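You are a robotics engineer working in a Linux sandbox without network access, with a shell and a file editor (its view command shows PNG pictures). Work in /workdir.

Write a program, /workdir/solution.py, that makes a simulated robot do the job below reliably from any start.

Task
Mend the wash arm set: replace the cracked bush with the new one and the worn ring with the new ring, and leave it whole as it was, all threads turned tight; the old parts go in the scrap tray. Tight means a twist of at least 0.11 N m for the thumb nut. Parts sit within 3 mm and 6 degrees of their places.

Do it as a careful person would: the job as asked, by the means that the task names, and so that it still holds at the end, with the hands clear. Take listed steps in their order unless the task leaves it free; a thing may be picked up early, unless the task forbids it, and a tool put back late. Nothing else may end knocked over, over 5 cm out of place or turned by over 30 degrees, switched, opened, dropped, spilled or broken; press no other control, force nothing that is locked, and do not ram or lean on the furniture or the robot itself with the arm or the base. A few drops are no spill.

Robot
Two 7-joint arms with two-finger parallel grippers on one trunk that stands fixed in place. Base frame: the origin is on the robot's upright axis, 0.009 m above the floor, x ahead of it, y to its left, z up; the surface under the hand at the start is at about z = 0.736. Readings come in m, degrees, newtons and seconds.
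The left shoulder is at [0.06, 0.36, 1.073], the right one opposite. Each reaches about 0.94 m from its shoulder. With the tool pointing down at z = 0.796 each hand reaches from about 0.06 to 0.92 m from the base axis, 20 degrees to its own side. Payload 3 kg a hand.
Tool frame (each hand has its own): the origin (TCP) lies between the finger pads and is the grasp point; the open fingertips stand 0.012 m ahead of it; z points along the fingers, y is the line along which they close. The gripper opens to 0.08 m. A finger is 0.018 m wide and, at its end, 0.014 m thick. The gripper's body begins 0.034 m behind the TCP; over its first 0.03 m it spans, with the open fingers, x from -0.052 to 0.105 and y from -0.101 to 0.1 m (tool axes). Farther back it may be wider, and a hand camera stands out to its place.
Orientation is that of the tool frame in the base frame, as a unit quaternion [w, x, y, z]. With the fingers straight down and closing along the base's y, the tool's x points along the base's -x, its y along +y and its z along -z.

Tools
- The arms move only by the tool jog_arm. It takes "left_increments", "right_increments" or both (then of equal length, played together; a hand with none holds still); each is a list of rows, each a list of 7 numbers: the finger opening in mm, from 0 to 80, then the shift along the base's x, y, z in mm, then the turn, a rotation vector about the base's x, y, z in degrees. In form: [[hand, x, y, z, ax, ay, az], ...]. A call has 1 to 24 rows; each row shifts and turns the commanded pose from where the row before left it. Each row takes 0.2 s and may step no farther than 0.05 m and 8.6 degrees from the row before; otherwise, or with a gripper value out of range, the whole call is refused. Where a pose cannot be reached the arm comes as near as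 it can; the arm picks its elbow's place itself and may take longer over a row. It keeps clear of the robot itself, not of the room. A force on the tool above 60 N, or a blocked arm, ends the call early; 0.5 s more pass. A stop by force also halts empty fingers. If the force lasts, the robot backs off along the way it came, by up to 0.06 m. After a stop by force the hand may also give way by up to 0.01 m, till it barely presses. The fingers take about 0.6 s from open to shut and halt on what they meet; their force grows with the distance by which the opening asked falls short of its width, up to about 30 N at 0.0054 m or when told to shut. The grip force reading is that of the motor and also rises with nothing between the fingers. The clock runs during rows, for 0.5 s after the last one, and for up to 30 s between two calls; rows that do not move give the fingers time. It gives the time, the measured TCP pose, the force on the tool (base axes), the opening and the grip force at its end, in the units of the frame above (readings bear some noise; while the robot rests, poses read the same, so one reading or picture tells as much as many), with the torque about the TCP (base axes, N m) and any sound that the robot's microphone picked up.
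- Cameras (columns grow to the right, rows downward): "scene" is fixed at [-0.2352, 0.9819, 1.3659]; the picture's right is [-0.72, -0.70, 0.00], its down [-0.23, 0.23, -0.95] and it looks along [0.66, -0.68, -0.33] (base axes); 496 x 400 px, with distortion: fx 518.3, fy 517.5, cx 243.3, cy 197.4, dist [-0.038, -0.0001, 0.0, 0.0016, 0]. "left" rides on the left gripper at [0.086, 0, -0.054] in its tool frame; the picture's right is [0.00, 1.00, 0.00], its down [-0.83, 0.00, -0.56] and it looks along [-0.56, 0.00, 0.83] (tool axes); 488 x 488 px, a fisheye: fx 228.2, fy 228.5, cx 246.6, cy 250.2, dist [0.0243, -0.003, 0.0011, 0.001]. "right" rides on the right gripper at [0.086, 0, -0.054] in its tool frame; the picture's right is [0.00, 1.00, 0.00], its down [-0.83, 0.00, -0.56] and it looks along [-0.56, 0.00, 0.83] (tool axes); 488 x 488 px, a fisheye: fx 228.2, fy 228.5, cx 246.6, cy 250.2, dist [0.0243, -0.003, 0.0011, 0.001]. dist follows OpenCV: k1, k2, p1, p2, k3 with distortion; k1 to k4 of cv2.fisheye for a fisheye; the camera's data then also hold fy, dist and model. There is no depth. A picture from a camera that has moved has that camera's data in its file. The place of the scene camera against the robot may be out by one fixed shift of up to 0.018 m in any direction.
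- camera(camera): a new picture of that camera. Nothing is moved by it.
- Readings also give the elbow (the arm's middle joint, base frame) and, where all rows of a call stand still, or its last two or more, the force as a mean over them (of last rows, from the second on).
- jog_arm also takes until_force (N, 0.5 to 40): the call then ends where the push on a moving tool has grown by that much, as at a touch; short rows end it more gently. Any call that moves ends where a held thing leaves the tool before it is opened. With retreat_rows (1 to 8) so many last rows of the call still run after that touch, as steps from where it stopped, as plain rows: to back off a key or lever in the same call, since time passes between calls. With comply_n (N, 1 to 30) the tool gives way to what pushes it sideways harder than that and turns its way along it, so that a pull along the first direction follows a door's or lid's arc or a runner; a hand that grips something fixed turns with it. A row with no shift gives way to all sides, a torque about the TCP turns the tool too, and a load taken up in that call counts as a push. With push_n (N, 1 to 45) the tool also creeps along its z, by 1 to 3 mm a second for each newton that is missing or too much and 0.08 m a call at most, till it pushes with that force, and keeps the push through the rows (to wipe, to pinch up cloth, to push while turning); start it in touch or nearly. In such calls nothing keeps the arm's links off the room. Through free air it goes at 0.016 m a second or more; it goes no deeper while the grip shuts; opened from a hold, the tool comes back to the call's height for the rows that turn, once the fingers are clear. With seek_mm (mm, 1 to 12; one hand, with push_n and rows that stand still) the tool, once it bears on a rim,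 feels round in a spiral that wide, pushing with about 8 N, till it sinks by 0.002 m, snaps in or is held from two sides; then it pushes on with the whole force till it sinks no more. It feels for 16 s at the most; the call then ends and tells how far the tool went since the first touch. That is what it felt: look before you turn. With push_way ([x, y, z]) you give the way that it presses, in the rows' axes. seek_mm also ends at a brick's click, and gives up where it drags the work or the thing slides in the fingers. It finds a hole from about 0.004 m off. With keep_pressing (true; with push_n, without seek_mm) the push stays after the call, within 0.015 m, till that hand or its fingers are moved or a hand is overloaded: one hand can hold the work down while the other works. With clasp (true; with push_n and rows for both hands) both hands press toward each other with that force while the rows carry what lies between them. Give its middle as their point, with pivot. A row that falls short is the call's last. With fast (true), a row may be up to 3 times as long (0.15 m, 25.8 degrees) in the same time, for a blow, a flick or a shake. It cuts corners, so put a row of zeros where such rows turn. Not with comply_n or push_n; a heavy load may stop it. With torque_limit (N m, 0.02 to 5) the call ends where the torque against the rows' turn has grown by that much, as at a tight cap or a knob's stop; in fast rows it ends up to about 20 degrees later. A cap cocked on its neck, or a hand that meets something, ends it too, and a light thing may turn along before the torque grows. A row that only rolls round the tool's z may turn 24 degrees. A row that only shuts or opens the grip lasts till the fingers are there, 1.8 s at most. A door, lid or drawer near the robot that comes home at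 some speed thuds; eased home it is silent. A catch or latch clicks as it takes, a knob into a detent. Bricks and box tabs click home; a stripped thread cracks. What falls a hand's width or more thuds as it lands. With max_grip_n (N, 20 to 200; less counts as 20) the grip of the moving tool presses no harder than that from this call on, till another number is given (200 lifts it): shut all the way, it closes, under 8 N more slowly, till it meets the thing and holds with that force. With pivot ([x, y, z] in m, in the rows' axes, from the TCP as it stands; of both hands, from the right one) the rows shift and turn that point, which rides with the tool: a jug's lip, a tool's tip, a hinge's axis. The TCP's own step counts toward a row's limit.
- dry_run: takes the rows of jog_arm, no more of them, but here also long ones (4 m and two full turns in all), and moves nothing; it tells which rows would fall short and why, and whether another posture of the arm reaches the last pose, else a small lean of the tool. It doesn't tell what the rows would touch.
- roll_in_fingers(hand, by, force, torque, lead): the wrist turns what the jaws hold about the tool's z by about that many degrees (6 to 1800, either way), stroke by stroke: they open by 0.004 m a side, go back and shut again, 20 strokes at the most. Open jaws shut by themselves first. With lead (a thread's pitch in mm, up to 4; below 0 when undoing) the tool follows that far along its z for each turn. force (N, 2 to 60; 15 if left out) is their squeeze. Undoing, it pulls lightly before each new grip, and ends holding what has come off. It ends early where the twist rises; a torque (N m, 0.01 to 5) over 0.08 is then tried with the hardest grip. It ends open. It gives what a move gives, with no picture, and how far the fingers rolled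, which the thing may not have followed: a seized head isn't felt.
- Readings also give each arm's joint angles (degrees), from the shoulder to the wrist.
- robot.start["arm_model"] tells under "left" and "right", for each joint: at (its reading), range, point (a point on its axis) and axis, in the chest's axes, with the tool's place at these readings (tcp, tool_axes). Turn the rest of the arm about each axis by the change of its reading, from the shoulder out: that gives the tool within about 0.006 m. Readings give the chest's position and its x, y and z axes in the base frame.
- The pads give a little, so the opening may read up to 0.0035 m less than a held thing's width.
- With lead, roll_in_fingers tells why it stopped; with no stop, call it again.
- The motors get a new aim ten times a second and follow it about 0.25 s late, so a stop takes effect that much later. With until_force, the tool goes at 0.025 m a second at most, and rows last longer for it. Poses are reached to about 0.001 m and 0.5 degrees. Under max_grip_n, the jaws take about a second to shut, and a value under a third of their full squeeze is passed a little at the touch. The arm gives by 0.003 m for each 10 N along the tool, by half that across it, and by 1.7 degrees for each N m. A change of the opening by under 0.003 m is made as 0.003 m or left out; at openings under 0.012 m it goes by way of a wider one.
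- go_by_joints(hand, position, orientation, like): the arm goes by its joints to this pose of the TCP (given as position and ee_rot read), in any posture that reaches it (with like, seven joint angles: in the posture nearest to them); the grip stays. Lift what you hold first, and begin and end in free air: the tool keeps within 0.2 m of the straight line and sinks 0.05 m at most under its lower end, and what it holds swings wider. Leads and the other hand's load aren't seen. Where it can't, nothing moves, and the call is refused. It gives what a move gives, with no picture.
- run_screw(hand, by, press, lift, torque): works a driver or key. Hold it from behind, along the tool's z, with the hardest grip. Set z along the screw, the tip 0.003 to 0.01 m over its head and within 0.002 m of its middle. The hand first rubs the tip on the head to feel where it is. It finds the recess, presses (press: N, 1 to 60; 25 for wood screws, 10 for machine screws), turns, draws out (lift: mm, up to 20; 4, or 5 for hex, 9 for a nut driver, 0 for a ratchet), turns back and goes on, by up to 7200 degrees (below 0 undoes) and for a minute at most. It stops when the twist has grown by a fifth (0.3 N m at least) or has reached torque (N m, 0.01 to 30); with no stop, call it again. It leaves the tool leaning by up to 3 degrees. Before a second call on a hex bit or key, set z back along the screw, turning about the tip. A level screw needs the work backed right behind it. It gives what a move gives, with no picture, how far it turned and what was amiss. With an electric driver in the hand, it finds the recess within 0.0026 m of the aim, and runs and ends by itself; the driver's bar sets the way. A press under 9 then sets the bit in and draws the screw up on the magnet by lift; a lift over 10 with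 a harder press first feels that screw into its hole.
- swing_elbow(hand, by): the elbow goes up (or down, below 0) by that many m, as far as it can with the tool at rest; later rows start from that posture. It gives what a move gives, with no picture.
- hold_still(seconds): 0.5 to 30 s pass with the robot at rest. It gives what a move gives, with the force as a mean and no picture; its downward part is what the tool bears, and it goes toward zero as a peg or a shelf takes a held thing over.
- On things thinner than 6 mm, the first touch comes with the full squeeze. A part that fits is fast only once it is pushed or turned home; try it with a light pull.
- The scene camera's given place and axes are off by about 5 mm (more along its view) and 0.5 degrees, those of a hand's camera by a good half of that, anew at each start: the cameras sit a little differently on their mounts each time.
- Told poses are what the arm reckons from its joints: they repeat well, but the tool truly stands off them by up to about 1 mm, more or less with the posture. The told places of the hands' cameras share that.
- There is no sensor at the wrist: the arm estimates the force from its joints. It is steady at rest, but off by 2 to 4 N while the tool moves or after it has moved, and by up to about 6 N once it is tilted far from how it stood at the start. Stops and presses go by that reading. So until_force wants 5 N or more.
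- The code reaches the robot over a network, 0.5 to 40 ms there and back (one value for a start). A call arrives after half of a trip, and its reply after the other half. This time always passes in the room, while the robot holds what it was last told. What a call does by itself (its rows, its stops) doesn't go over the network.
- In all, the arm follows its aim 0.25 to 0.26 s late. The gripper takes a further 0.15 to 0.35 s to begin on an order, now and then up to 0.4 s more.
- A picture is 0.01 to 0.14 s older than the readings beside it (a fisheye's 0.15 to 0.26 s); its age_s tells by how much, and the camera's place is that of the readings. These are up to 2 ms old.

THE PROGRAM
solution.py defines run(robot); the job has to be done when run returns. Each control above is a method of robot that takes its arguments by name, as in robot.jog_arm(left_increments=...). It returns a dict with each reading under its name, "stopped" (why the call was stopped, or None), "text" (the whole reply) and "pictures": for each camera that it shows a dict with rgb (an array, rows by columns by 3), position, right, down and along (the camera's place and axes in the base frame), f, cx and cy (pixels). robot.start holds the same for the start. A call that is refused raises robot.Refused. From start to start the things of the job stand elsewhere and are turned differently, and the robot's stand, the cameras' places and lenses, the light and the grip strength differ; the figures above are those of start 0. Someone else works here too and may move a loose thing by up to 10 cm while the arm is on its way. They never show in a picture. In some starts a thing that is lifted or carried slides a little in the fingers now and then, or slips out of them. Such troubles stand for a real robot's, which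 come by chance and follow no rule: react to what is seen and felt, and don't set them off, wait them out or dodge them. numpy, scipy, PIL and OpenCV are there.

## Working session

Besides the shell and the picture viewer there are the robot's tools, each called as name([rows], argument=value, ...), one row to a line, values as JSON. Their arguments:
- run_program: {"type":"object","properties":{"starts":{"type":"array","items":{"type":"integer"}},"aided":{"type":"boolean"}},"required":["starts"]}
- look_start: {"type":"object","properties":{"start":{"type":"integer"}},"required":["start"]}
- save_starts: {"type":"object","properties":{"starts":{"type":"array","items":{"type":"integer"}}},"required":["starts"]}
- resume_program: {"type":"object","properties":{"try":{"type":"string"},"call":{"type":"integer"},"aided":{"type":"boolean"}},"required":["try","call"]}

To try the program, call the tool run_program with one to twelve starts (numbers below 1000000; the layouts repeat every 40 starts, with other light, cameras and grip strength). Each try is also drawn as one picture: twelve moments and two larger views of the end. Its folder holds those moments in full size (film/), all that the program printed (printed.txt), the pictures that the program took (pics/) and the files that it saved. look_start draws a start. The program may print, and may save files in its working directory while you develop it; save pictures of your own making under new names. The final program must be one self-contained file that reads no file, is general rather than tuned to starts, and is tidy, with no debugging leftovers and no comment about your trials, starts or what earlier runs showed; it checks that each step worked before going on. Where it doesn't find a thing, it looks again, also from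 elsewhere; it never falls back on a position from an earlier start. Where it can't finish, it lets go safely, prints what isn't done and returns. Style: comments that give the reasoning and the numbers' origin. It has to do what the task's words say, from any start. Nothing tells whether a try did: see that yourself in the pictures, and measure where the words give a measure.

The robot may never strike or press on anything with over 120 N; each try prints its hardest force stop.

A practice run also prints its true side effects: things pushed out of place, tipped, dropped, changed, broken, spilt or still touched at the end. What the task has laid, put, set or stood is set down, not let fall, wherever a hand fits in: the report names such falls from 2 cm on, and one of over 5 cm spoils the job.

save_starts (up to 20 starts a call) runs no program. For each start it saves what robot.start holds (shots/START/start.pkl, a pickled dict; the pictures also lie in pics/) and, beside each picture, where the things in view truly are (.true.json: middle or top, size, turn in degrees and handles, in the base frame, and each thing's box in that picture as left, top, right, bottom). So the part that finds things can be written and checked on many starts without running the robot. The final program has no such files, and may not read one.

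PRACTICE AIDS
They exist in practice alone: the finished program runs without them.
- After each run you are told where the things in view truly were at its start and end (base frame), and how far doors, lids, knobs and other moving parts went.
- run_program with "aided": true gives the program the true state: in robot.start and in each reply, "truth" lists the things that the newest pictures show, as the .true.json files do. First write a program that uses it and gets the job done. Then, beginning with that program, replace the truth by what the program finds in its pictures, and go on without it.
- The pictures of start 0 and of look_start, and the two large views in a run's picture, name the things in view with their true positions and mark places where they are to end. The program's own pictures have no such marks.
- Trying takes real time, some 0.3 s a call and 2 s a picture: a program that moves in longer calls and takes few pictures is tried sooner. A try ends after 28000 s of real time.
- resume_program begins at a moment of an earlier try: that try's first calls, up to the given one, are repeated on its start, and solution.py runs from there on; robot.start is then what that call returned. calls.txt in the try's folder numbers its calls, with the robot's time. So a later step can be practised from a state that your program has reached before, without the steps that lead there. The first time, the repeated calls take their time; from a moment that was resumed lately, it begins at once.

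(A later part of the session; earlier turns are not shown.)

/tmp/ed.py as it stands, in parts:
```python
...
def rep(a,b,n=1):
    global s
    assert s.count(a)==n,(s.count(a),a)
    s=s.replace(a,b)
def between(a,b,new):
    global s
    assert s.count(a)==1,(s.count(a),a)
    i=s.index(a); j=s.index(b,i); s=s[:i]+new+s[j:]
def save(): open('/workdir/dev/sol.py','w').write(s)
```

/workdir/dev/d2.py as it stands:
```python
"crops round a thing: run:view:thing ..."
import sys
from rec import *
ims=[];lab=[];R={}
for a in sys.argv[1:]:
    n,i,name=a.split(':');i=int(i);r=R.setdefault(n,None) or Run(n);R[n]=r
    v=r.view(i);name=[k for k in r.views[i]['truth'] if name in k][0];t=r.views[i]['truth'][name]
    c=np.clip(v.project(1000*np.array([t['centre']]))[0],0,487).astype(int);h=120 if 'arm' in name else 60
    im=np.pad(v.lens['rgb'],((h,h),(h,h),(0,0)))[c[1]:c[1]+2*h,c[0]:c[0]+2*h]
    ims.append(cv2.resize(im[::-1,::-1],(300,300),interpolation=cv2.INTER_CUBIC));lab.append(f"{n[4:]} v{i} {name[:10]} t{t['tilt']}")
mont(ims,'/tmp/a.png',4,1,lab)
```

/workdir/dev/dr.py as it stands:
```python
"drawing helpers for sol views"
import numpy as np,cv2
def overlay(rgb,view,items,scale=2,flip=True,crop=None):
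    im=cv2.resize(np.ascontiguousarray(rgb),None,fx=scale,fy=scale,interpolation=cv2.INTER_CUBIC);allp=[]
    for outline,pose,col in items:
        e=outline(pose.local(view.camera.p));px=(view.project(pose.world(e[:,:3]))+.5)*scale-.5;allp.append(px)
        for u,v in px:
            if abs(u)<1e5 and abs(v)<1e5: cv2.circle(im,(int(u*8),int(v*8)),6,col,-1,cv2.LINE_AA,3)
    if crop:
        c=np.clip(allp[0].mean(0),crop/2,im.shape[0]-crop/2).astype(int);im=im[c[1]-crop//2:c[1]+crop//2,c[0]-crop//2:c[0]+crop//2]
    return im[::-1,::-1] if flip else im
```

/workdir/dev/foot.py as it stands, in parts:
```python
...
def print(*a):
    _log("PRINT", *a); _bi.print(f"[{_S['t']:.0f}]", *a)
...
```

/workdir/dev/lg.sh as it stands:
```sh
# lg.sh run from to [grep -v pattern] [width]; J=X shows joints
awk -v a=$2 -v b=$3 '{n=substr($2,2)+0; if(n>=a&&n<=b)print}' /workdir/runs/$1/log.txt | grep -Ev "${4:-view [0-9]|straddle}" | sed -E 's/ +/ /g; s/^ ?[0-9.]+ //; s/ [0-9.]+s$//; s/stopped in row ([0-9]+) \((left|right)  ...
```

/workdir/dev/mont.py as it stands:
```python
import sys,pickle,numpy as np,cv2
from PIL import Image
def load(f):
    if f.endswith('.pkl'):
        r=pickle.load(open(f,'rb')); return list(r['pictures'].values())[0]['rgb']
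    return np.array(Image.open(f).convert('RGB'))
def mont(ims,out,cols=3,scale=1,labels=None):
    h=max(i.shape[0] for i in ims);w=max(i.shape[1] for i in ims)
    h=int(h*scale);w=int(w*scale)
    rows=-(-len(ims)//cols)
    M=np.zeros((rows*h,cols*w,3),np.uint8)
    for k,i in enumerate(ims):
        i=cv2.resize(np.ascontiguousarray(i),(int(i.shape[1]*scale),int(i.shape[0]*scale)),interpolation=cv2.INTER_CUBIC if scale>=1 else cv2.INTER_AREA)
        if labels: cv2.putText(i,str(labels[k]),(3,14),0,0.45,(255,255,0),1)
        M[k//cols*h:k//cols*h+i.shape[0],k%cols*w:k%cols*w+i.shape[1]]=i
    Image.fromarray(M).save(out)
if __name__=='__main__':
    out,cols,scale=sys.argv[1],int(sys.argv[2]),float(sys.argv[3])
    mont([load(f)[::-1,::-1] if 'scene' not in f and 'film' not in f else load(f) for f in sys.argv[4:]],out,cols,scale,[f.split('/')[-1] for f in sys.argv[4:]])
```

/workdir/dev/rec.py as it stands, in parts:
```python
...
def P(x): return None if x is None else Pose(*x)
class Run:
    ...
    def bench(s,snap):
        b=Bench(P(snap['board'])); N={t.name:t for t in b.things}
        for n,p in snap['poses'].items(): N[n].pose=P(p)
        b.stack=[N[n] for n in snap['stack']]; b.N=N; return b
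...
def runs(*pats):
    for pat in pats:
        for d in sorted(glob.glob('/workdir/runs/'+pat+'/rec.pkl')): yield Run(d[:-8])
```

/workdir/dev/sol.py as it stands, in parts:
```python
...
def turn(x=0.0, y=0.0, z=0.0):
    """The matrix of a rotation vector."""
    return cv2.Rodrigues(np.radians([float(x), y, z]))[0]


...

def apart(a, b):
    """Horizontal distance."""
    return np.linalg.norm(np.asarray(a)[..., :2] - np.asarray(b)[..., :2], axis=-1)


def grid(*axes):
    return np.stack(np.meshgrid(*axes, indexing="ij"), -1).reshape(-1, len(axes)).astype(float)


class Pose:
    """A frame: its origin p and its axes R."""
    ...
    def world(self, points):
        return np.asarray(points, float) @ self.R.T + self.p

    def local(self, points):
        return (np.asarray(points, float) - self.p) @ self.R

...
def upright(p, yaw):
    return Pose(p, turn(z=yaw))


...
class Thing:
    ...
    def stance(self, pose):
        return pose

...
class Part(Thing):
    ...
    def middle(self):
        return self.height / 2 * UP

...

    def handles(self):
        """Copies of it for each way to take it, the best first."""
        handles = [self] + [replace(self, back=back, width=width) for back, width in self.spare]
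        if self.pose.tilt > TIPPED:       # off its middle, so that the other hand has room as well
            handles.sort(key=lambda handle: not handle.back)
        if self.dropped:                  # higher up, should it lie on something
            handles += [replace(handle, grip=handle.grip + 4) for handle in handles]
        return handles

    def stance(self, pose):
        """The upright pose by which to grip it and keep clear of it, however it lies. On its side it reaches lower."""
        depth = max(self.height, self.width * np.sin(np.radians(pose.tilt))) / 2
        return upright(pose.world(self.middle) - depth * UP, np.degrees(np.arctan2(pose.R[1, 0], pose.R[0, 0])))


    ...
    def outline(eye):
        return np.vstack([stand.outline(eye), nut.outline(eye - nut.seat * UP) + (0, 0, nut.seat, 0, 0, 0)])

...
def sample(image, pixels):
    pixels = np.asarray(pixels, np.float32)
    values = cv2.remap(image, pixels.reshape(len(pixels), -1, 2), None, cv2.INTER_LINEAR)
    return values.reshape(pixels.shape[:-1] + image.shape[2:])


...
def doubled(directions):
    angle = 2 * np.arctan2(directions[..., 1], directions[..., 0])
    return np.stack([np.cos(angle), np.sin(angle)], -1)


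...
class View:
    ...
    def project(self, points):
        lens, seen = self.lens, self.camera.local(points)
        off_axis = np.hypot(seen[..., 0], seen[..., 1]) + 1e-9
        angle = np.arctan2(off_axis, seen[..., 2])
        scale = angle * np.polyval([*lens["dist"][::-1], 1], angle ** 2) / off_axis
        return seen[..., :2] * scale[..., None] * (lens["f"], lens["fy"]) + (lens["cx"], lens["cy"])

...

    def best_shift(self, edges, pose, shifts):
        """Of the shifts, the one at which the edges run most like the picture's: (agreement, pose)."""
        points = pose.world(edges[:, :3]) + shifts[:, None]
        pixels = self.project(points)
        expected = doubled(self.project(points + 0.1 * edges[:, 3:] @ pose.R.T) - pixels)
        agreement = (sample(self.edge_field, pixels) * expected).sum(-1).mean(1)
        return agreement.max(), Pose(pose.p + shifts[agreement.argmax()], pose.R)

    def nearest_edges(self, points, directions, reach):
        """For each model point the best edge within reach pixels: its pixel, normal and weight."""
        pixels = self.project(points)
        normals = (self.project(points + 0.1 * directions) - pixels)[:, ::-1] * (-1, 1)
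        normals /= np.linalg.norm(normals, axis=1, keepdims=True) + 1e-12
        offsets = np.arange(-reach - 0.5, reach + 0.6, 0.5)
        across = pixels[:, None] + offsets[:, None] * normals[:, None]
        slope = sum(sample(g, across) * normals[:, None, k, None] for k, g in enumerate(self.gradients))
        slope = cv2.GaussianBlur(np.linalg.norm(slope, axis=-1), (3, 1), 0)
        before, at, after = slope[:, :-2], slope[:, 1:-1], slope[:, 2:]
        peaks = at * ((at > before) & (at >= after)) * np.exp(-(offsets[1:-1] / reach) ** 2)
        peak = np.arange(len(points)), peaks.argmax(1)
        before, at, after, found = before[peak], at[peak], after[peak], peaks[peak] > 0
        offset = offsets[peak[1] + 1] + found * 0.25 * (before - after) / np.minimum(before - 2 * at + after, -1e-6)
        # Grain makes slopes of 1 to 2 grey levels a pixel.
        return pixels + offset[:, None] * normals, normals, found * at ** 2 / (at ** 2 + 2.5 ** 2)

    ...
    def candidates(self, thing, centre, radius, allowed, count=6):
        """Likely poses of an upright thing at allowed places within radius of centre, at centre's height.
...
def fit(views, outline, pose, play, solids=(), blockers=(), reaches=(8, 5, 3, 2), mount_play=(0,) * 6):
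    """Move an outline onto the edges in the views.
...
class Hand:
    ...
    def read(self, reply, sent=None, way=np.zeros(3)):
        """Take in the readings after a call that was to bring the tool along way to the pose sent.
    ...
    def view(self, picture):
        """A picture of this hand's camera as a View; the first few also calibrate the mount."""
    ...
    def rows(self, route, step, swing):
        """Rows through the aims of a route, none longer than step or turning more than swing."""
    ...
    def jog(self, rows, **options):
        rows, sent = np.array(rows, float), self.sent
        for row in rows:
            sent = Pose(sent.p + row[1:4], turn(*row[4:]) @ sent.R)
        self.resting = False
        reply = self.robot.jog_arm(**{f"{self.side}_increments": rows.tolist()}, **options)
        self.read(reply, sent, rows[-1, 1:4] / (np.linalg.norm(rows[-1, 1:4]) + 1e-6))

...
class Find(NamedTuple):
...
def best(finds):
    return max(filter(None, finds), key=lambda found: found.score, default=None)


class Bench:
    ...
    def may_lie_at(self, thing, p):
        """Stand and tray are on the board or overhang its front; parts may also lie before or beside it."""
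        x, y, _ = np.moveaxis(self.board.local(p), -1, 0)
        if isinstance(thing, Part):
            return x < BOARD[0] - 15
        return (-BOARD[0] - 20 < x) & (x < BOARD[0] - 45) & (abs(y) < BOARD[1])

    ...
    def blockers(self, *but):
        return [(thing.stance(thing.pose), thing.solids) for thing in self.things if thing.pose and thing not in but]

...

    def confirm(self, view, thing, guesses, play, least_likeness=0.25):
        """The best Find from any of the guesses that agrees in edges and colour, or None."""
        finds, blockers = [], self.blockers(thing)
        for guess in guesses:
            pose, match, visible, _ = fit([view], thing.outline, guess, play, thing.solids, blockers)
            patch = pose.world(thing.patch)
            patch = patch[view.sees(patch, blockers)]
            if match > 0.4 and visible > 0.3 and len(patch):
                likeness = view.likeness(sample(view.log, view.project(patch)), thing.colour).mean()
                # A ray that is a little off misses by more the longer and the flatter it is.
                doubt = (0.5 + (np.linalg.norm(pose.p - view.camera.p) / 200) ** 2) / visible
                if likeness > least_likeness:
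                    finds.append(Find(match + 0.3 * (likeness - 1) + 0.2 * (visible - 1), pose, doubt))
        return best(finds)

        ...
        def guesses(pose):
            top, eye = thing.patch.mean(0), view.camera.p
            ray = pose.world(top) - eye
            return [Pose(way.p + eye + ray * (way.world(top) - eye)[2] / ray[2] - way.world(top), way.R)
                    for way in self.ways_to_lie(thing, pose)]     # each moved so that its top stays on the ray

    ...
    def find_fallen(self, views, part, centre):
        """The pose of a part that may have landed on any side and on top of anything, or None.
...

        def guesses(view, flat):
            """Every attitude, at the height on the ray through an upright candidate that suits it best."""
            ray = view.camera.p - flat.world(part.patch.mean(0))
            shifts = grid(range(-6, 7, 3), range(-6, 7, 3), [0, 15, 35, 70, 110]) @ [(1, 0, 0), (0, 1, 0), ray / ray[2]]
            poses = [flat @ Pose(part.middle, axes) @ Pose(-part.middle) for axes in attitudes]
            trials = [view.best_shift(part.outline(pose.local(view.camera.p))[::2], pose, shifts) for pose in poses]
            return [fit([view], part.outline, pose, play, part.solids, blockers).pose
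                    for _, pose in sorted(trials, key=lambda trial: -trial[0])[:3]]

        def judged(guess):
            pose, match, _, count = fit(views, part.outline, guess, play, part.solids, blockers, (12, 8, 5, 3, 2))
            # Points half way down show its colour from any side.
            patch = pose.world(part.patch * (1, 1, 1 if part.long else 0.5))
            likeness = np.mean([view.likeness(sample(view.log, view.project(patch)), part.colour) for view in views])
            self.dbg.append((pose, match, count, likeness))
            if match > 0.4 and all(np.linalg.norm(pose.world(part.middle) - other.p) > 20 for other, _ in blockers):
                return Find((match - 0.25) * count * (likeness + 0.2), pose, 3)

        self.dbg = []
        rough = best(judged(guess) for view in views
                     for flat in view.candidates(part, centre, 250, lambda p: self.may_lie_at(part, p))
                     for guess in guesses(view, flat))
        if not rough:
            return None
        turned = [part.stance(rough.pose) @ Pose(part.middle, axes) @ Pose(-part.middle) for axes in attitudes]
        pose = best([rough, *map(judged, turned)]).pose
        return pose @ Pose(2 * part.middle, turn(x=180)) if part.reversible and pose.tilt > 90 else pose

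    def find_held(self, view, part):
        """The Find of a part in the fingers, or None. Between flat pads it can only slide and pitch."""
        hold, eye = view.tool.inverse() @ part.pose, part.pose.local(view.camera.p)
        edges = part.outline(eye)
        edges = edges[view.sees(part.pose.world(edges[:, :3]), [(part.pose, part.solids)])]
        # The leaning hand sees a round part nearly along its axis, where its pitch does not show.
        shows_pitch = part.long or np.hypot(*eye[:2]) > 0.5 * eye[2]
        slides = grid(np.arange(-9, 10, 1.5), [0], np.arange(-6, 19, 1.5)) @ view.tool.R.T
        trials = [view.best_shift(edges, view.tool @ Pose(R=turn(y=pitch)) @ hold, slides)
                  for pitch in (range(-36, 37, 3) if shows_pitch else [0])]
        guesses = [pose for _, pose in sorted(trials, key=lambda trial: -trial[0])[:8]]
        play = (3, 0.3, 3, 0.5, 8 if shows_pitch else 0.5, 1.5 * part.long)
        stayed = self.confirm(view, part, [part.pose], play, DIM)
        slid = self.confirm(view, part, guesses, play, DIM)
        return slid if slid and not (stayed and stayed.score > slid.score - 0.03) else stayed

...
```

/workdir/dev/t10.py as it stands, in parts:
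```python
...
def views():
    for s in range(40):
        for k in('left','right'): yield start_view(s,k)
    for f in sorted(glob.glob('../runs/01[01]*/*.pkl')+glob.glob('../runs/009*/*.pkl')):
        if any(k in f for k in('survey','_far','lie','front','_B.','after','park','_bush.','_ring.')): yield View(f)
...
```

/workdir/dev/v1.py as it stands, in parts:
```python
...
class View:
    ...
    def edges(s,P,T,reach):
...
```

```bash
cd /workdir && sh dev/lg.sh 023_start6 625 650 'view|> ' 170 | cut -c1-170; for a in "023_start4 474 482" "023_start10 600 609" "023_start11 494 502" "023_start8 638 646"; do echo "== $a"; sh dev/lg.sh $a 'view|> ' 170 | grep -E "see |PRINT"; done
```

```text
#625 FALLEN new bush [148, 149, 150] err [ 0.4 -1.1 0.4] tilt 0.3/180
#628 find stand v151 s 0.78 [726.6 7.1 757. ] err [-1.4 -0.9 0.5] yaw -0.2
#628 find thumb nut v151 s 0.85 [667.4 274.7 756.9] err [ 0.4 -1.3 0.9] tilt 0.3/0
#628 find new bush v151 s 0.92 [689.4 21.4 769.6] err [-1.6 -0.6 -0.4] tilt 0.1/180
#628 see new bush v151 g1 s 0.92 vis 0.90 [689.3 21.4 769.4] err [-1.7 -0.6 -0.6] tilt 0.0/180
#630 find new bush v152 s 0.79 [689. 21.5 769.8] err [-2. -0.6 -0.2] tilt 0.1/180
#630 see new bush v152 g1 s 0.78 vis 0.92 [688.9 21.4 769.5] err [-2.1 -0.6 -0.5] tilt 0.0/180
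#637 see new bush v153 g1 s 0.38 vis 1.00 [611.8 44.7 903. ] err [-1.2 -0.3 0 ] tilt 0.3/139
#637 see new bush v153 g1 NONE [(0.31, 0.96)]
#637 find stand v153 s 0.84 [726.3 6.5 757. ] err [-1.7 -1.5 0.5] yaw -0.2
#637 find thumb nut v153 s 0.81 [667.1 274.4 756.8] err [ 0.1 -1.5 0.8] tilt 0.4/0
#640 see new bush v154 g1 s 0.43 vis 1.00 [611.9 44. 767.6] err [-1. -1. -0.4] tilt 0.3/139
#640 see new bush v154 g1 NONE [(0.31, 0.96)]
#642 see new bush v155 g1 s 0.42 vis 1.00 [611.7 44. 767.8] err [-1.2 -1. -0.2] tilt 0.4/139
#642 see new bush v155 g1 NONE [(0.33, 0.97)]
#644 see new bush v156 g1 s 0.43 vis 1.00 [611.7 44. 767.8] err [-1.3 -1.1 -0.2] tilt 0.4/139
#644 see new bush v156 g1 NONE [(0.35, 0.97)]
#644 PRINT Trying again: the new bush did not come to stand at the height expected.
#648 see new bush v157 g1 s 0.41 vis 1.00 [618.6 83.9 902.6] err [-0.3 -1.1 -0.4] tilt 0.4/139
#648 see new bush v157 g1 NONE [(0.33, 0.97)]
#648 find thumb nut v157 s 0.75 [667.5 274.7 756.8] err [ 0.5 -1.3 0.8] tilt 0.1/0
== 023_start4 474 482
#477 see grey wash arm v129 g1 NONE [(0.57, 0.27)]
#477 see grey wash arm v129 g8 s 0.20 vis 0.36 [590.3 254.1 899.1] err [ 0.5 -5.3 -8.9] yaw 0.5 tilt 2.0/0 !!
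#481 PRINT Trying again: the grey wash arm did not come to stand at the height expected.
== 023_start10 600 609
#604 see grey wash arm v157 g1 NONE [(0.65, 0.28)]
#604 see grey wash arm v157 g8 s 0.24 vis 0.38 [589.4 70.4 893.8] err [ 0.4 0 -10.3] yaw -0.6 tilt 5.8/0 !!
#608 PRINT Trying again: the grey wash arm did not come to stand at the height expected.
== 023_start11 494 502
#497 see grey wash arm v117 g1 NONE [(0.69, 0.28)]
#497 see grey wash arm v117 g8 s 0.35 vis 0.35 [ 512.6 -246. 889.7] err [-0.2 0.4 -9.4] yaw 0.1 tilt 5.6/0 !!
#501 PRINT Trying again: the grey wash arm did not come to stand at the height expected.
== 023_start8 638 646
#641 see grey wash arm v164 g1 NONE [(0.5, 0.28)]
#641 see grey wash arm v164 g8 s 0.23 vis 0.34 [502.9 258.8 889.9] err [ 0.8 0.5 -6.2] yaw -0.1 tilt 2.8/1 !!
#645 PRINT Trying again: the grey wash arm did not come to stand at the height expected.
```

```bash
cd /workdir && sh dev/lg.sh 023_start6 628 644 'view|find|see' 200; echo ...; sh dev/lg.sh 023_start6 672 690 'view|find|see' 330; cd dev; python3 d2.py 023_start6:152:new\ b 023_start6:153:new\ b 023_start6:154:new\ b 023_start9:142:rinse; cd ..; J=X sh dev/lg.sh 023_start9 509 524 'view|find|see' 200
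```

```text
#629 l 4 [ -2. 0.5 -78. 0 0 0 ] -> [686.9 21.5 845.3] o 61.8 F [ 0.1 1.8 -0.2] 
#630 > descend left 18
#631 l 2 [ -0.5 0 -37. 0 0 0 ] -> [686.4 20.8 808.2] o 61.8 F [0.5 0.7 0.3] 
#632 l 1 [ -0.1 0.1 -18. 0 0 0 ] {uf: 7} -> [685.8 21.5 789.2] o 61.8 F [0.9 1.5 0.1] 
#633 l 1 [0 0 0 0 0 0.] -> [685.8 21.7 789.2] o 40.8 F [1. 1.4 0.3] 
#633 > lift left
#634 l 5 [ 0 0 133. 0 0 0.] -> [685.7 22.1 922.2] o 39.9 F [ 1.1 1. -1. ] 
#634 > lay_down left left 0
#634 > carry_to left 12
#636 l 4 [-75. 21.6 0.1 0 0 28.6] -> [610.3 44. 922.6] o 39.9 F [ 0.9 1.5 -1.8] 
#637 > set_down left 12
#638 l 7 [ 0 0 -131.9 0 0 0 ] -> [610.2 42.6 791.7] o 39.9 F [ 0.7 0.9 -0.5] 
#639 l 2 [ 0.1 0.1 -22.2 0 0 0 ] {uf: 7} -> [610.3 43.1 787.6] o 39.9 F [ 1. 1.6 -0.5] STOP2 force on the tool changed by as much as was asked 
#641 l 1 [ 0.1 0.1 -18.7 0 0 0 ] {uf: 7} -> [610 43. 787.6] o 39.9 F [-0.1 1.6 -0.1] STOP1 force on the tool changed by as much as was asked 
#643 l 1 [ 0.1 0.1 -18.7 0 0 0 ] {uf: 7} -> [610 42.9 787.6] o 39.9 F [ 0.9 0.5 -0.6] STOP1 force on the tool changed by as much as was asked 
#644 PRINT Trying again: the new bush did not come to stand at the height expected.
#644 > recover new bush
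#644 > lift left
...
#672 l 2 [ -0.1 0.1 -22.1 0 0 0 ] {uf: 7} -> [654.6 157.4 787.4] o 39.9 F [ 0.1 -0.9 -1.6] STOP1 force on the tool changed by as much as was asked 
#674 l 1 [ -0.1 0.1 -18.9 0 0 0 ] {uf: 7} -> [654.4 157.4 787.3] o 39.9 F [ 0.4 -0.7 -2.3] STOP1 force on the tool changed by as much as was asked 
#676 l 1 [ -0.1 0.1 -18.8 0 0 0 ] {uf: 7} -> [654.3 157.2 787.3] o 39.9 F [-0.2 -0.6 -2.5] STOP1 force on the tool changed by as much as was asked 
#677 PRINT Trying again: the new bush did not come to stand at the height expected.
#677 > recover new bush
#677 > lift left
#678 l 5 [ 0 0 135.7 0 0 0 ] -> [653.7 158.2 922.6] o 39.9 F [ 0 -0.4 -2.4] 
#678 > lay_down left left 47
#678 > carry_to left 12
#680 l 6 [ 46.1 -5.8 0.1 0 0 -49.3] -> [699.3 150.7 923. ] o 39.9 F [-1.7 1.5 -2.8] 
#681 > set_down left 12
#682 l 7 [ 0 0 -132.6 0 0 0 ] -> [699.8 151.1 790.7] o 39.9 F [-0.1 0.6 -0.6] 
#683 l 2 [ 0 0.1 -22.1 0 0 0 ] {uf: 7} -> [699.4 151.6 787.3] o 39.9 F [-0.6 0.5 0 ] STOP1 force on the tool passed its limit at 60 N (the readings are from after the stop); the commanded pose is now the measured one 
#685 l 1 [ 0 0.1 -18.9 0 0 0 ] {uf: 7} -> [699.2 151.7 787.3] o 39.9 F [-1.1 0.7 -0.2] STOP1 force on the tool changed by as much as was asked 
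#687 l 1 [ 0 0.1 -18.9 0 0 0 ] {uf: 7} -> [699.1 151.5 787.3] o 39.9 F [-0.6 0.8 -1.1] STOP1 force on the tool changed by as much as was asked 
#688 PRINT Trying again: the new bush did not come to stand at the height expected.
#688 > recover new bush
#688 > lift left
#689 l 5 [ 0 0 135.7 0 0 0 ] -> [699.3 152.6 922.5] o 39.9 F [-0.3 1. -1.9] 
#689 > lay_down left left 47
#689 > carry_to left 12
#509 > descend right 24
#510 r 2 [ 0 0.6 -29.7 0 0 0.5] -> [636.9 -52.9 791.8] o 33.1 F [ 0.5 -0.7 0.4] J [ 22 41 6 102 -6 37 -47] 
#511 r 2 [ 0.1 0 -24.1 0 0 0 ] {uf: 7} -> [637.2 -52.9 767.6] o 33.1 F [-1.5 -0.3 0.8] J [ 23 44 6 101 -7 35 -47] 
#512 r 1 [0 0 0 0 0 0.] -> [637.4 -53. 767.8] o 19.8 F [-0.7 -0.5 1.1] J [ 23 44 6 101 -7 35 -47] 
#512 > lift right
#513 r 5 [ 0 0 144.4 0 0 0 ] -> [637. -54.1 911.6] o 19.8 F [-0.3 -1. -3.6] J [ 22 29 6 103 -4 49 -49] 
#513 > set_upright right steel rinse arm right 0
#513 > hand_over right 13
#514 r 15 [-130.7 64.2 135.5 0 -0.1 -79.2] -> [ 506.4 10.6 1046.9] o 19.8 F [ 0.5 -0.2 -1.8] J [ 42 7 -2 114 0 59 39] 
#515 r 6 [ 0.1 0.1 0.1 45. 0.1 0 ] -> [ 505.6 11.6 1047.5] o 19.8 F [-1.4 1.2 -3.5] J [ 36 0 -2 129 64 41 -14] 
#516 l 22 [ 172.2 -251.2 0.3 0.7 0.2 -180.1] -> [ 571.5 279.9 1045.9] o 29.4 F [-2.6 1.9 -0.2] J [ 53 -5 -44 127 -4 57 -168] 
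#517 l 9 [ -0.2 -231.9 28.4 -44.9 -0.5 0 ] -> [ 571.5 47.8 1074.1] o 29.4 F [-1.4 0.3 3.5] J [ 69 4 -47 122 60 52 -195] 
#518 l 3 [ 0.4 -28.3 -28.3 0 0 0 ] {uf: 7} -> [ 571.9 30 1056.3] o 29.4 F [0.2 2.4 3. ] STOP3 force on the tool changed by as much as was asked J [ 69 7 -46 121 64 51 -196] 
#519 l 1 [0 0 0 0 0 0.] -> [ 570.8 29.8 1056.4] o 0.0 F [-0.7 1.3 2. ] J [ 69 7 -45 121 64 51 -197] 
#520 l 4 [ -2.7 113.2 113.1 0 0 0 ] -> [ 568.4 143. 1169.8] o 0.0 F [-1.1 -0.7 0.1] J [ 62 -12 -47 121 41 60 -184] 
#521 l 24 [-150.6 344.1 -110 39.1 66.5 142.2] -> [ 416.9 485.9 1059.2] o 0.0 F [-1.5 0.3 -0.3] J [ 0 -30 -20 148 -6 62 -35] 
#522 l 3 [-18.8 43. -13.7 5. 0.9 20 ] -> [ 398.6 528.8 1045.6] o 0.0 F [-3.5 -0.3 -1.2] J [ -7 -30 -19 150 -11 59 -18] 
#523 r 6 [ 0 0 0 -45.1 0 0 ] -> [ 506.4 9.6 1045. ] o 19.8 F [-0.5 -0.7 -2.3] J [ 40 7 0 114 0 60 40] 
#523 PRINT Trying again: the jaws shut to 0 mm, not on the steel rinse arm.
#523 > recover steel rinse arm
#523 > lift right
#524 r 5 [ 0 0 -133.9 0.3 0.1 0 ] -> [506.4 9.1 910.8] o 19.8 F [-2.9 0.9 -3.5] J [ 39 18 0 121 0 42 41] 
#524 > lay_down right right 0
#524 > carry_to right 12
```

View /tmp/a.png

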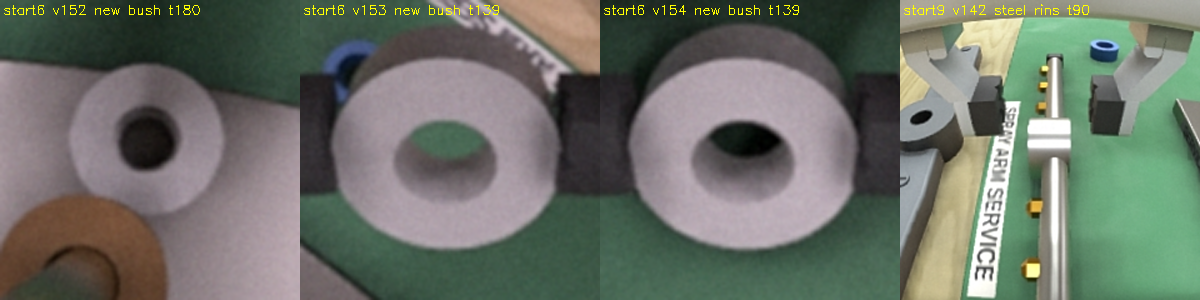

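```bash
cd /workdir/dev && cat ed.py && cp sol.py sol_v5a.py && cat > /tmp/e1.py <<'EOF'
exec(open('ed.py').read())
# --- agreement split
between('    def best_shift(self, edges, pose, shifts):','    def nearest_edges(','''    def agreement(self, edges, pose, shifts):
        """For each of the shifts, how much the edges then run like the picture's."""
        points = pose.world(edges[:, :3]) + shifts[:, None]
        pixels = self.project(points)
        expected = doubled(self.project(points + 0.1 * edges[:, 3:] @ pose.R.T) - pixels)
        return (sample(self.edge_field, pixels) * expected).sum(-1).mean(1)

    def best_shift(self, edges, pose, shifts):
        """(agreement, pose) at the best of the shifts."""
        agreement = self.agreement(edges, pose, shifts)
        return agreement.max(), Pose(pose.p + shifts[agreement.argmax()], pose.R)

''')
rep('''    def confirm(self, view, thing, guesses, play, least_likeness=0.25):''','''    def confirm(self, view, thing, guesses, play, least_likeness=0.25, least_visible=0.3):''')
rep('if match > 0.4 and visible > 0.3 and len(patch):','if match > 0.4 and visible > least_visible and len(patch):')
between('        def guesses(view, flat):','    def find_held(','''        def guesses(view, flat):
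            """The attitudes that suit an upright candidate best, each as high on its ray as suits all the views."""
            ray = view.camera.p - flat.world(part.patch.mean(0))
            ray /= ray[2]
            shifts = grid(range(-6, 7, 3), range(-6, 7, 3), [0, 15, 35, 70, 110]) @ [(1, 0, 0), (0, 1, 0), ray]
            poses = [flat @ Pose(part.middle, axes) @ Pose(-part.middle) for axes in attitudes]
            trials = [view.best_shift(part.outline(pose.local(view.camera.p))[::2], pose, shifts) for pose in poses]
            for _, pose in sorted(trials, key=lambda trial: -trial[0])[:3]:
                pose, rises = fit([view], part.outline, pose, play, part.solids, blockers).pose, grid(range(-40, 41, 2)) * ray
                agreement = sum(each.agreement(part.outline(pose.local(each.camera.p)), pose, rises) for each in views)
                yield Pose(pose.p + rises[agreement.argmax()], pose.R)

        def judged(guess):
            pose, match, _, count = fit(views, part.outline, guess, play, part.solids, blockers, (12, 8, 5, 3, 2))
            # Points half way down show its colour from any side.
            patch = pose.world(part.patch * (1, 1, 1 if part.long else 0.5))
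            likeness = np.mean([view.likeness(sample(view.log, view.project(patch)), part.colour) for view in views])
            credible = match > 0.36 if part.long else match > 0.53 and likeness > 0.3
            if credible and count > 150 and all(np.linalg.norm(pose.world(part.middle) - other.p) > 20 for other, _ in blockers):
                return Find((match - 0.25) * count * (likeness + 0.2), pose, 3)

        rough = best(judged(guess) for view in views
                     for flat in view.candidates(part, centre, 250, lambda p: self.may_lie_at(part, p))
                     for guess in guesses(view, flat))
        if not rough:
            return None
        turned = [part.stance(rough.pose) @ Pose(part.middle, axes) @ Pose(-part.middle) for axes in attitudes]
        pose = best([rough, *map(judged, turned)]).pose
        return pose @ Pose(2 * part.middle, turn(x=180)) if part.reversible and pose.tilt > 90 else pose

''')
save()
EOF
python3 /tmp/e1.py && cat > d5.py <<'EOF'
"re-run find_fallen on recorded calls: d5.py name PATTERN"
import sys,time
from rec import *
T=[];ok=0
for r in runs(*sys.argv[2:]):
    for o in r.ops:
        if o['caller']!='fallen' or not o['views'] or sys.argv[1] not in o['thing']: continue
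        b=r.bench(o['snap']);th=b.N[o['thing']];vs=[r.view(i) for i in o['views']]
        t=r.views[o['views'][-1]]['truth'][th.name];c=1000*np.array(t['centre'])
        t0=time.time();pose=b.find_fallen(vs,th,o['centre']);T.append(time.time()-t0)
        def q(p):
            if p is None: return 'NONE'
            e=abs(p.world(th.middle)-c).max();dt=abs(p.tilt-t['tilt'])
            if th.reversible: dt=min(dt,abs(180-p.tilt-t['tilt']))
            return 'ok' if e<4 and dt<10 else f'e{e:.0f}/t{dt:.0f}'
        a,n=q(P(o['result'])),q(pose)
        if a==n=='ok': ok+=1
        else: print(r.name[4:],o['views'][0],th.name,'floor' if c[2]<500 else '',a,'->',n,flush=True)
print('ok',ok,'time',np.mean(T),max(T))
EOF
(OMP_NUM_THREADS=1 python3 d5.py arm '023*' > /tmp/o1 2>&1 &) ; OMP_NUM_THREADS=1 timeout 560 python3 d5.py nut '023*'; cat /tmp/o1
```

```text
import re
s=open('/workdir/dev/sol.py').read()
def rep(a,b,n=1):
    global s
    assert s.count(a)==n,(s.count(a),a)
    s=s.replace(a,b)
def between(a,b,new):
    global s
    assert s.count(a)==1,(s.count(a),a)
    i=s.index(a); j=s.index(b,i); s=s[:i]+new+s[j:]
def save(): open('/workdir/dev/sol.py','w').write(s)
start11 20 thumb nut  e101/t31 -> e84/t46
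start9 20 thumb nut floor e822/t144 -> NONE
start9 23 thumb nut floor e859/t54 -> e852/t128
start9 31 thumb nut floor e855/t65 -> NONE
start9 36 thumb nut floor e857/t64 -> NONE
start9 41 thumb nut floor e848/t142 -> NONE
start9 47 thumb nut floor e856/t118 -> NONE
start9 52 thumb nut floor e863/t67 -> NONE
start9 55 thumb nut floor e751/t132 -> NONE
start9 58 thumb nut floor e860/t41 -> NONE
start9 64 thumb nut floor e830/t113 -> NONE
start9 67 thumb nut floor e862/t78 -> NONE
start9 72 thumb nut floor e756/t69 -> NONE
start9 75 thumb nut floor NONE -> NONE
start9 78 thumb nut floor e858/t117 -> NONE
start9 84 thumb nut floor e864/t121 -> NONE
start9 87 thumb nut floor e763/t131 -> NONE
start9 90 thumb nut floor e859/t121 -> NONE
start9 96 thumb nut floor e863/t140 -> NONE
start9 102 thumb nut floor e822/t130 -> NONE
ok 19 time 4.954935006606273 6.547226190567017
start11 171 steel rinse arm  e16/t20 -> e18/t24
start11 176 steel rinse arm  e13/t72 -> e31/t40
start11 182 steel rinse arm  e24/t25 -> e22/t26
start11 187 steel rinse arm  e13/t69 -> e13/t69
start11 193 steel rinse arm  e23/t25 -> e22/t25
start11 198 steel rinse arm  e30/t36 -> e29/t34
start11 204 steel rinse arm  e20/t32 -> e42/t42
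start11 209 steel rinse arm  e162/t51 -> e21/t27
start11 212 steel rinse arm  e14/t80 -> e5/t80
start11 215 steel rinse arm  e32/t23 -> e22/t22
start11 220 steel rinse arm  e22/t36 -> e22/t36
start11 226 steel rinse arm  e36/t38 -> e24/t39
start11 232 steel rinse arm  e23/t27 -> e8/t83
start4 137 grey wash arm  e157/t0 -> e157/t0
start6 83 steel rinse arm  ok -> e5/t78
```

```bash
cd /workdir/dev && cat dr.py; cat > d6.py <<'EOF'
import sys
from rec import *
ims=[];lab=[]
for n,i0 in (('023_start11',171),('023_start6',83)):
    r=Run(n);o=[o for o in r.ops if o['caller']=='fallen' and o['views'][:1]==[i0]][0]
    b=r.bench(o['snap']);th=b.N[o['thing']];vs=[r.view(i) for i in o['views']]
    t=r.views[o['views'][-1]]['truth'][th.name];c=1000*np.array(t['centre']);bl=b.blockers(th)
    R=[]
    for yaw in range(0,180,3):
        for roll in (90,-90):
            g=upright(c,yaw)@Pose(R=turn(x=roll))@Pose(-th.middle)
            a=sum(v.agreement(th.outline(g.local(v.camera.p)),g,np.zeros((1,3)))[0] for v in vs);R.append((a,yaw,roll,g))
    R.sort(key=lambda x:-x[0])
    out=[]
    for a,yaw,roll,g in R[:4]:
        for re in ((3,2),(12,8,5,3,2)):
            f=fit(vs,th.outline,g,(5,5,5,10,10,5),th.solids,bl,re)
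            lk=np.mean([v.likeness(sample(v.log,v.project(f.pose.world(th.patch))),th.colour) for v in vs])
            print(n,round(a,2),yaw,roll,re,round(f.match,2),round(lk,2),f.pose.world(th.middle)-c,round(f.pose.tilt),f.pose.R[2,0].round(2));out.append((f.match+lk,f.pose))
    p=max(out,key=lambda x:x[0])[1]
    for v in vs: ims.append(overlay(v.lens['rgb'],v,[(th.outline,p,(255,255,0))],2,crop=450));lab.append(n)
    print([ (np.round(x.p-c),x.yaw.round()) for v in vs for x in v.candidates(th,o['centre'],250,lambda p:b.may_lie_at(th,p))[:3]])
mont(ims,'/tmp/a.png',3,1,lab)
EOF
python3 d6.py; cat /tmp/o1 | tail -8
```

```text
"drawing helpers for sol views"
import numpy as np,cv2
def overlay(rgb,view,items,scale=2,flip=True,crop=None):
    im=cv2.resize(np.ascontiguousarray(rgb),None,fx=scale,fy=scale,interpolation=cv2.INTER_CUBIC);allp=[]
    for outline,pose,col in items:
        e=outline(pose.local(view.camera.p));px=(view.project(pose.world(e[:,:3]))+.5)*scale-.5;allp.append(px)
        for u,v in px:
            if abs(u)<1e5 and abs(v)<1e5: cv2.circle(im,(int(u*8),int(v*8)),6,col,-1,cv2.LINE_AA,3)
    if crop:
        c=np.clip(allp[0].mean(0),crop/2,im.shape[0]-crop/2).astype(int);im=im[c[1]-crop//2:c[1]+crop//2,c[0]-crop//2:c[0]+crop//2]
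    return im[::-1,::-1] if flip else im
023_start11 0.94 69 90 (3, 2) 0.4 0.07 [ 0.23 -0.64 -0.5 ] 89 0.0
023_start11 0.94 69 90 (12, 8, 5, 3, 2) 0.4 0.04 [-2.21 -0.1   0.2 ] 95 -0.1
023_start11 0.92 72 90 (3, 2) 0.4 0.05 [ 0.17 -0.52 -0.55] 89 -0.0
023_start11 0.92 72 90 (12, 8, 5, 3, 2) 0.4 0.04 [-2.13 -0.14  0.11] 95 -0.1
023_start11 0.89 66 90 (3, 2) 0.38 0.09 [-0.03 -0.66 -0.08] 89 -0.0
023_start11 0.89 66 90 (12, 8, 5, 3, 2) 0.34 0.1 [-1.93  0.59  0.84] 97 -0.02
023_start11 0.89 69 -90 (3, 2) 0.4 0.15 [ 0.17 -0.6  -0.4 ] 91 0.01
023_start11 0.89 69 -90 (12, 8, 5, 3, 2) 0.43 0.18 [ 0.35 -0.61 -0.66] 91 0.0
[(array([-72.,  60., -32.]), np.float64(30.0)), (array([-88., -80., -32.]), np.float64(128.0)), (array([-10., -34., -32.]), np.float64(74.0)), (array([-72.,  60., -32.]), np.float64(26.0)), (array([-88., -82., -32.]), np.float64(40.0)), (array([ 36., -42., -32.]), np.float64(18.0)), (array([-70.,  60., -32.]), np.float64(22.0)), (array([-84., -84., -32.]), np.float64(30.0)), (array([-18.,   6., -32.]), np.float64(62.0))]
023_start6 1.38 81 -90 (3, 2) 0.48 0.15 [-0.39 -1.05  0.41] 90 0.0
023_start6 1.38 81 -90 (12, 8, 5, 3, 2) 0.48 0.09 [ 1.89 -1.31  0.66] 98 -0.05
023_start6 1.33 78 90 (3, 2) 0.42 0.33 [-0.31 -0.6   0.  ] 90 -0.01
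023_start6 1.33 78 90 (12, 8, 5, 3, 2) 0.45 0.42 [-0.66 -0.76 -0.  ] 91 -0.04
023_start6 1.32 75 -90 (3, 2) 0.38 0.18 [-0.42 -0.51  0.1 ] 90 0.0
023_start6 1.32 75 -90 (12, 8, 5, 3, 2) 0.44 0.13 [-0.75 -0.65  0.17] 89 0.03
023_start6 1.32 78 -90 (3, 2) 0.44 0.12 [-0.6  -0.78  0.41] 89 0.01
023_start6 1.32 78 -90 (12, 8, 5, 3, 2) 0.51 0.14 [-0.51 -0.81  0.49] 90 -0.04
[(array([  8.,  -3., -11.]), np.float64(80.0)), (array([ 58., 195., -11.]), np.float64(68.0)), (array([ -12., -157.,  -11.]), np.float64(84.0)), (array([  4.,  -1., -11.]), np.float64(82.0)), (array([ 26., 153., -11.]), np.float64(82.0)), (array([ 56., 199., -11.]), np.float64(6.0)), (array([ 10.,  -5., -11.]), np.float64(78.0)), (array([  2., -35., -11.]), np.float64(78.0)), (array([144.,  51., -11.]), np.float64(164.0))]
start11 209 steel rinse arm  e162/t51 -> e21/t27
start11 212 steel rinse arm  e14/t80 -> e5/t80
start11 215 steel rinse arm  e32/t23 -> e22/t22
start11 220 steel rinse arm  e22/t36 -> e22/t36
start11 226 steel rinse arm  e36/t38 -> e24/t39
start11 232 steel rinse arm  e23/t27 -> e8/t83
start4 137 grey wash arm  e157/t0 -> e157/t0
start6 83 steel rinse arm  ok -> e5/t78
```

View /tmp/a.png

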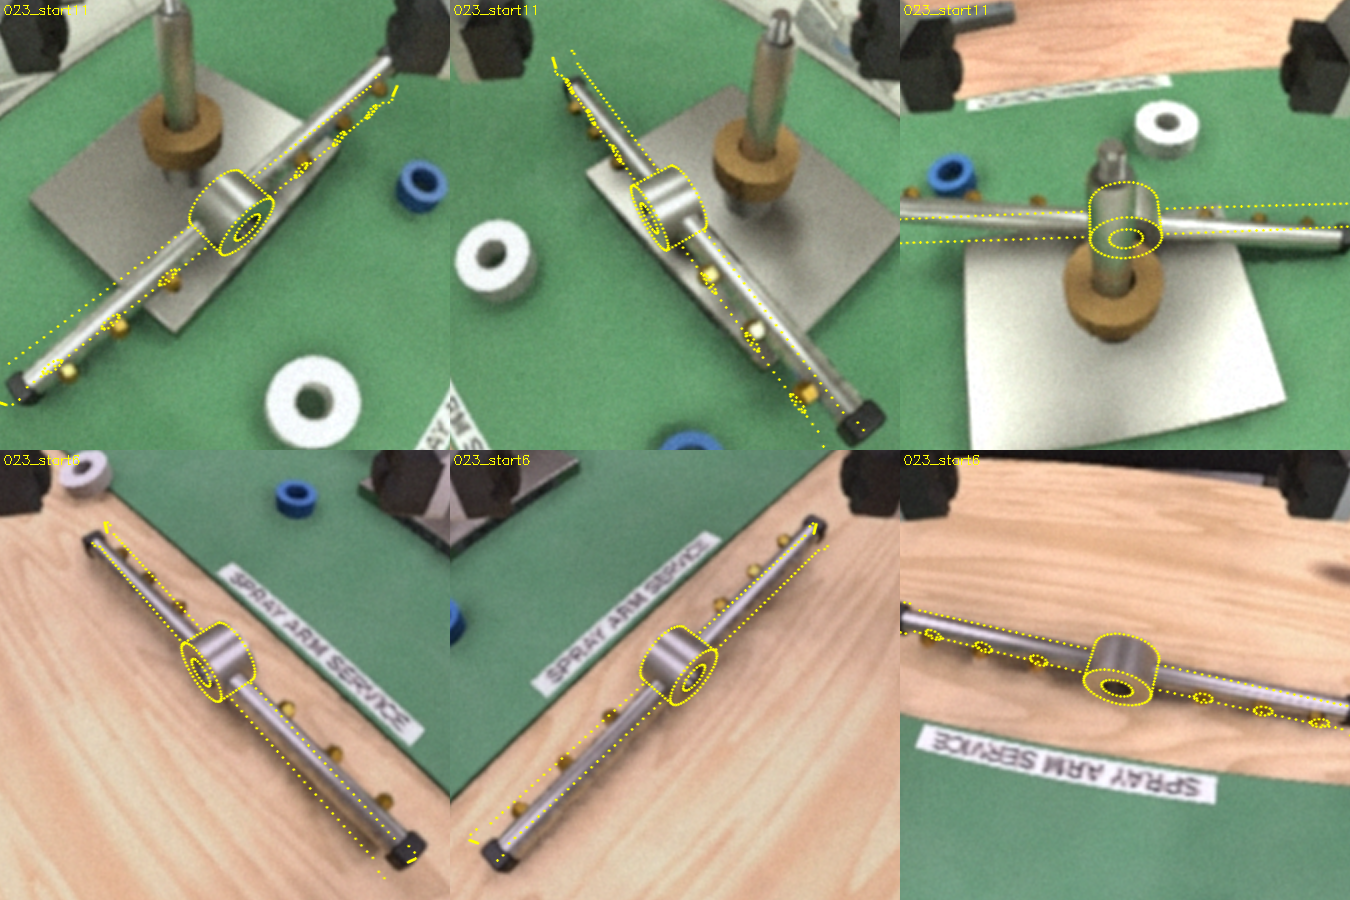

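```bash
cd /workdir/dev && cat > /tmp/e2.py <<'EOF'
exec(open('ed.py').read())
between('        def guesses(view, flat):','        def judged(guess):','''        def guesses(view, flat):
            """From an upright candidate, the attitudes that suit this view best."""
            ray = view.camera.p - flat.world(part.patch.mean(0))
            shifts = grid(range(-6, 7, 3), range(-6, 7, 3), [0, 15, 35, 70, 110]) @ [(1, 0, 0), (0, 1, 0), ray / ray[2]]
            poses = [part.spun(flat, axes) for axes in attitudes]
            trials = [view.best_shift(part.outline(pose.local(view.camera.p))[::2], pose, shifts) for pose in poses]
            return [in_depth(fit([view], part.outline, pose, play, part.solids, blockers).pose, unit(ray))
                    for _, pose in sorted(trials, key=lambda trial: -trial[0])[:3]]

        def in_depth(pose, ray):
            """What one view leaves open, the distance along its ray and an arm's slope towards it, the others settle."""
            shifts, across = grid(range(-48, 49, 3)) * ray, unit(np.cross((1, 0, 0), ray @ pose.R))
            poses = [part.spun(pose, turn(*slope * across)) for slope in (range(-12, 13, 2) if part.long else [0])]
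            edges = [part.outline(pose.local(view.camera.p))[::2] for view in views]
            agreement = [sum(view.agreement(seen, each, shifts) for view, seen in zip(views, edges)) for each in poses]
            sloped, shift = divmod(np.argmax(agreement), len(shifts))
            return Pose(poses[sloped].p + shifts[shift], poses[sloped].R)

''')
rep('''        turned = [part.stance(rough.pose) @ Pose(part.middle, axes) @ Pose(-part.middle) for axes in attitudes]
        pose = best([rough, *map(judged, turned)]).pose
        return pose @ Pose(2 * part.middle, turn(x=180)) if part.reversible and pose.tilt > 90 else pose
''','''        pose = best([rough, *(judged(part.spun(rough.pose, axes)) for axes in attitudes)]).pose
        return part.spun(pose, turn(x=180)) if part.reversible and pose.tilt > 90 else pose
''')
rep('''    def handles(self):''','''    def spun(self, pose, axes):
        """The pose, turned about the part's middle."""
        return pose @ Pose(self.middle, axes) @ Pose(-self.middle)

    def handles(self):''')
rep('''def apart(a, b):''','''def unit(vector):
    return vector / (np.linalg.norm(vector) + 1e-6)


def apart(a, b):''')
rep('rows[-1, 1:4] / (np.linalg.norm(rows[-1, 1:4]) + 1e-6))','unit(rows[-1, 1:4]))')
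save()
EOF
python3 /tmp/e2.py; (OMP_NUM_THREADS=1 python3 d5.py arm '023_start1*' > /tmp/o1 2>&1 &) ; OMP_NUM_THREADS=1 timeout 570 python3 d5.py arm '023_start[4-9]'; cat /tmp/o1
```

```text
start4 137 grey wash arm  e157/t0 -> e157/t0
start8 69 steel rinse arm  ok -> e1/t174
start8 74 steel rinse arm  e1/t179 -> e1/t176
start8 90 steel rinse arm  NONE -> ok
start8 93 steel rinse arm  ok -> e1/t178
start9 146 steel rinse arm  ok -> e3/t28
start9 151 steel rinse arm  e5/t30 -> e12/t52
start9 156 steel rinse arm  e5/t81 -> e5/t79
ok 26 time 9.523787330178653 13.169474601745605
start10 202 steel rinse arm  ok -> e2/t34
start11 171 steel rinse arm  e16/t20 -> e19/t22
start11 176 steel rinse arm  e13/t72 -> e13/t69
start11 182 steel rinse arm  e24/t25 -> e24/t24
start11 187 steel rinse arm  e13/t69 -> e8/t67
start11 193 steel rinse arm  e23/t25 -> e7/t37
start11 198 steel rinse arm  e30/t36 -> e23/t73
start11 204 steel rinse arm  e20/t32 -> e31/t31
start11 209 steel rinse arm  e162/t51 -> e24/t36
start11 212 steel rinse arm  e14/t80 -> e11/t61
start11 215 steel rinse arm  e32/t23 -> e2/t78
start11 220 steel rinse arm  e22/t36 -> e22/t34
start11 226 steel rinse arm  e36/t38 -> e23/t75
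start11 232 steel rinse arm  e23/t27 -> e8/t38
ok 8 time 10.707121220501987 13.880788803100586
start8 90 steel rinse arm  NONE -> ok
start9 146 steel rinse arm  ok -> e30/t81
start9 151 steel rinse arm  e5/t30 -> e5/t40
start9 156 steel rinse arm  e5/t81 -> e5/t81
ok 36 time 7.865540053163256 12.050236463546753
```

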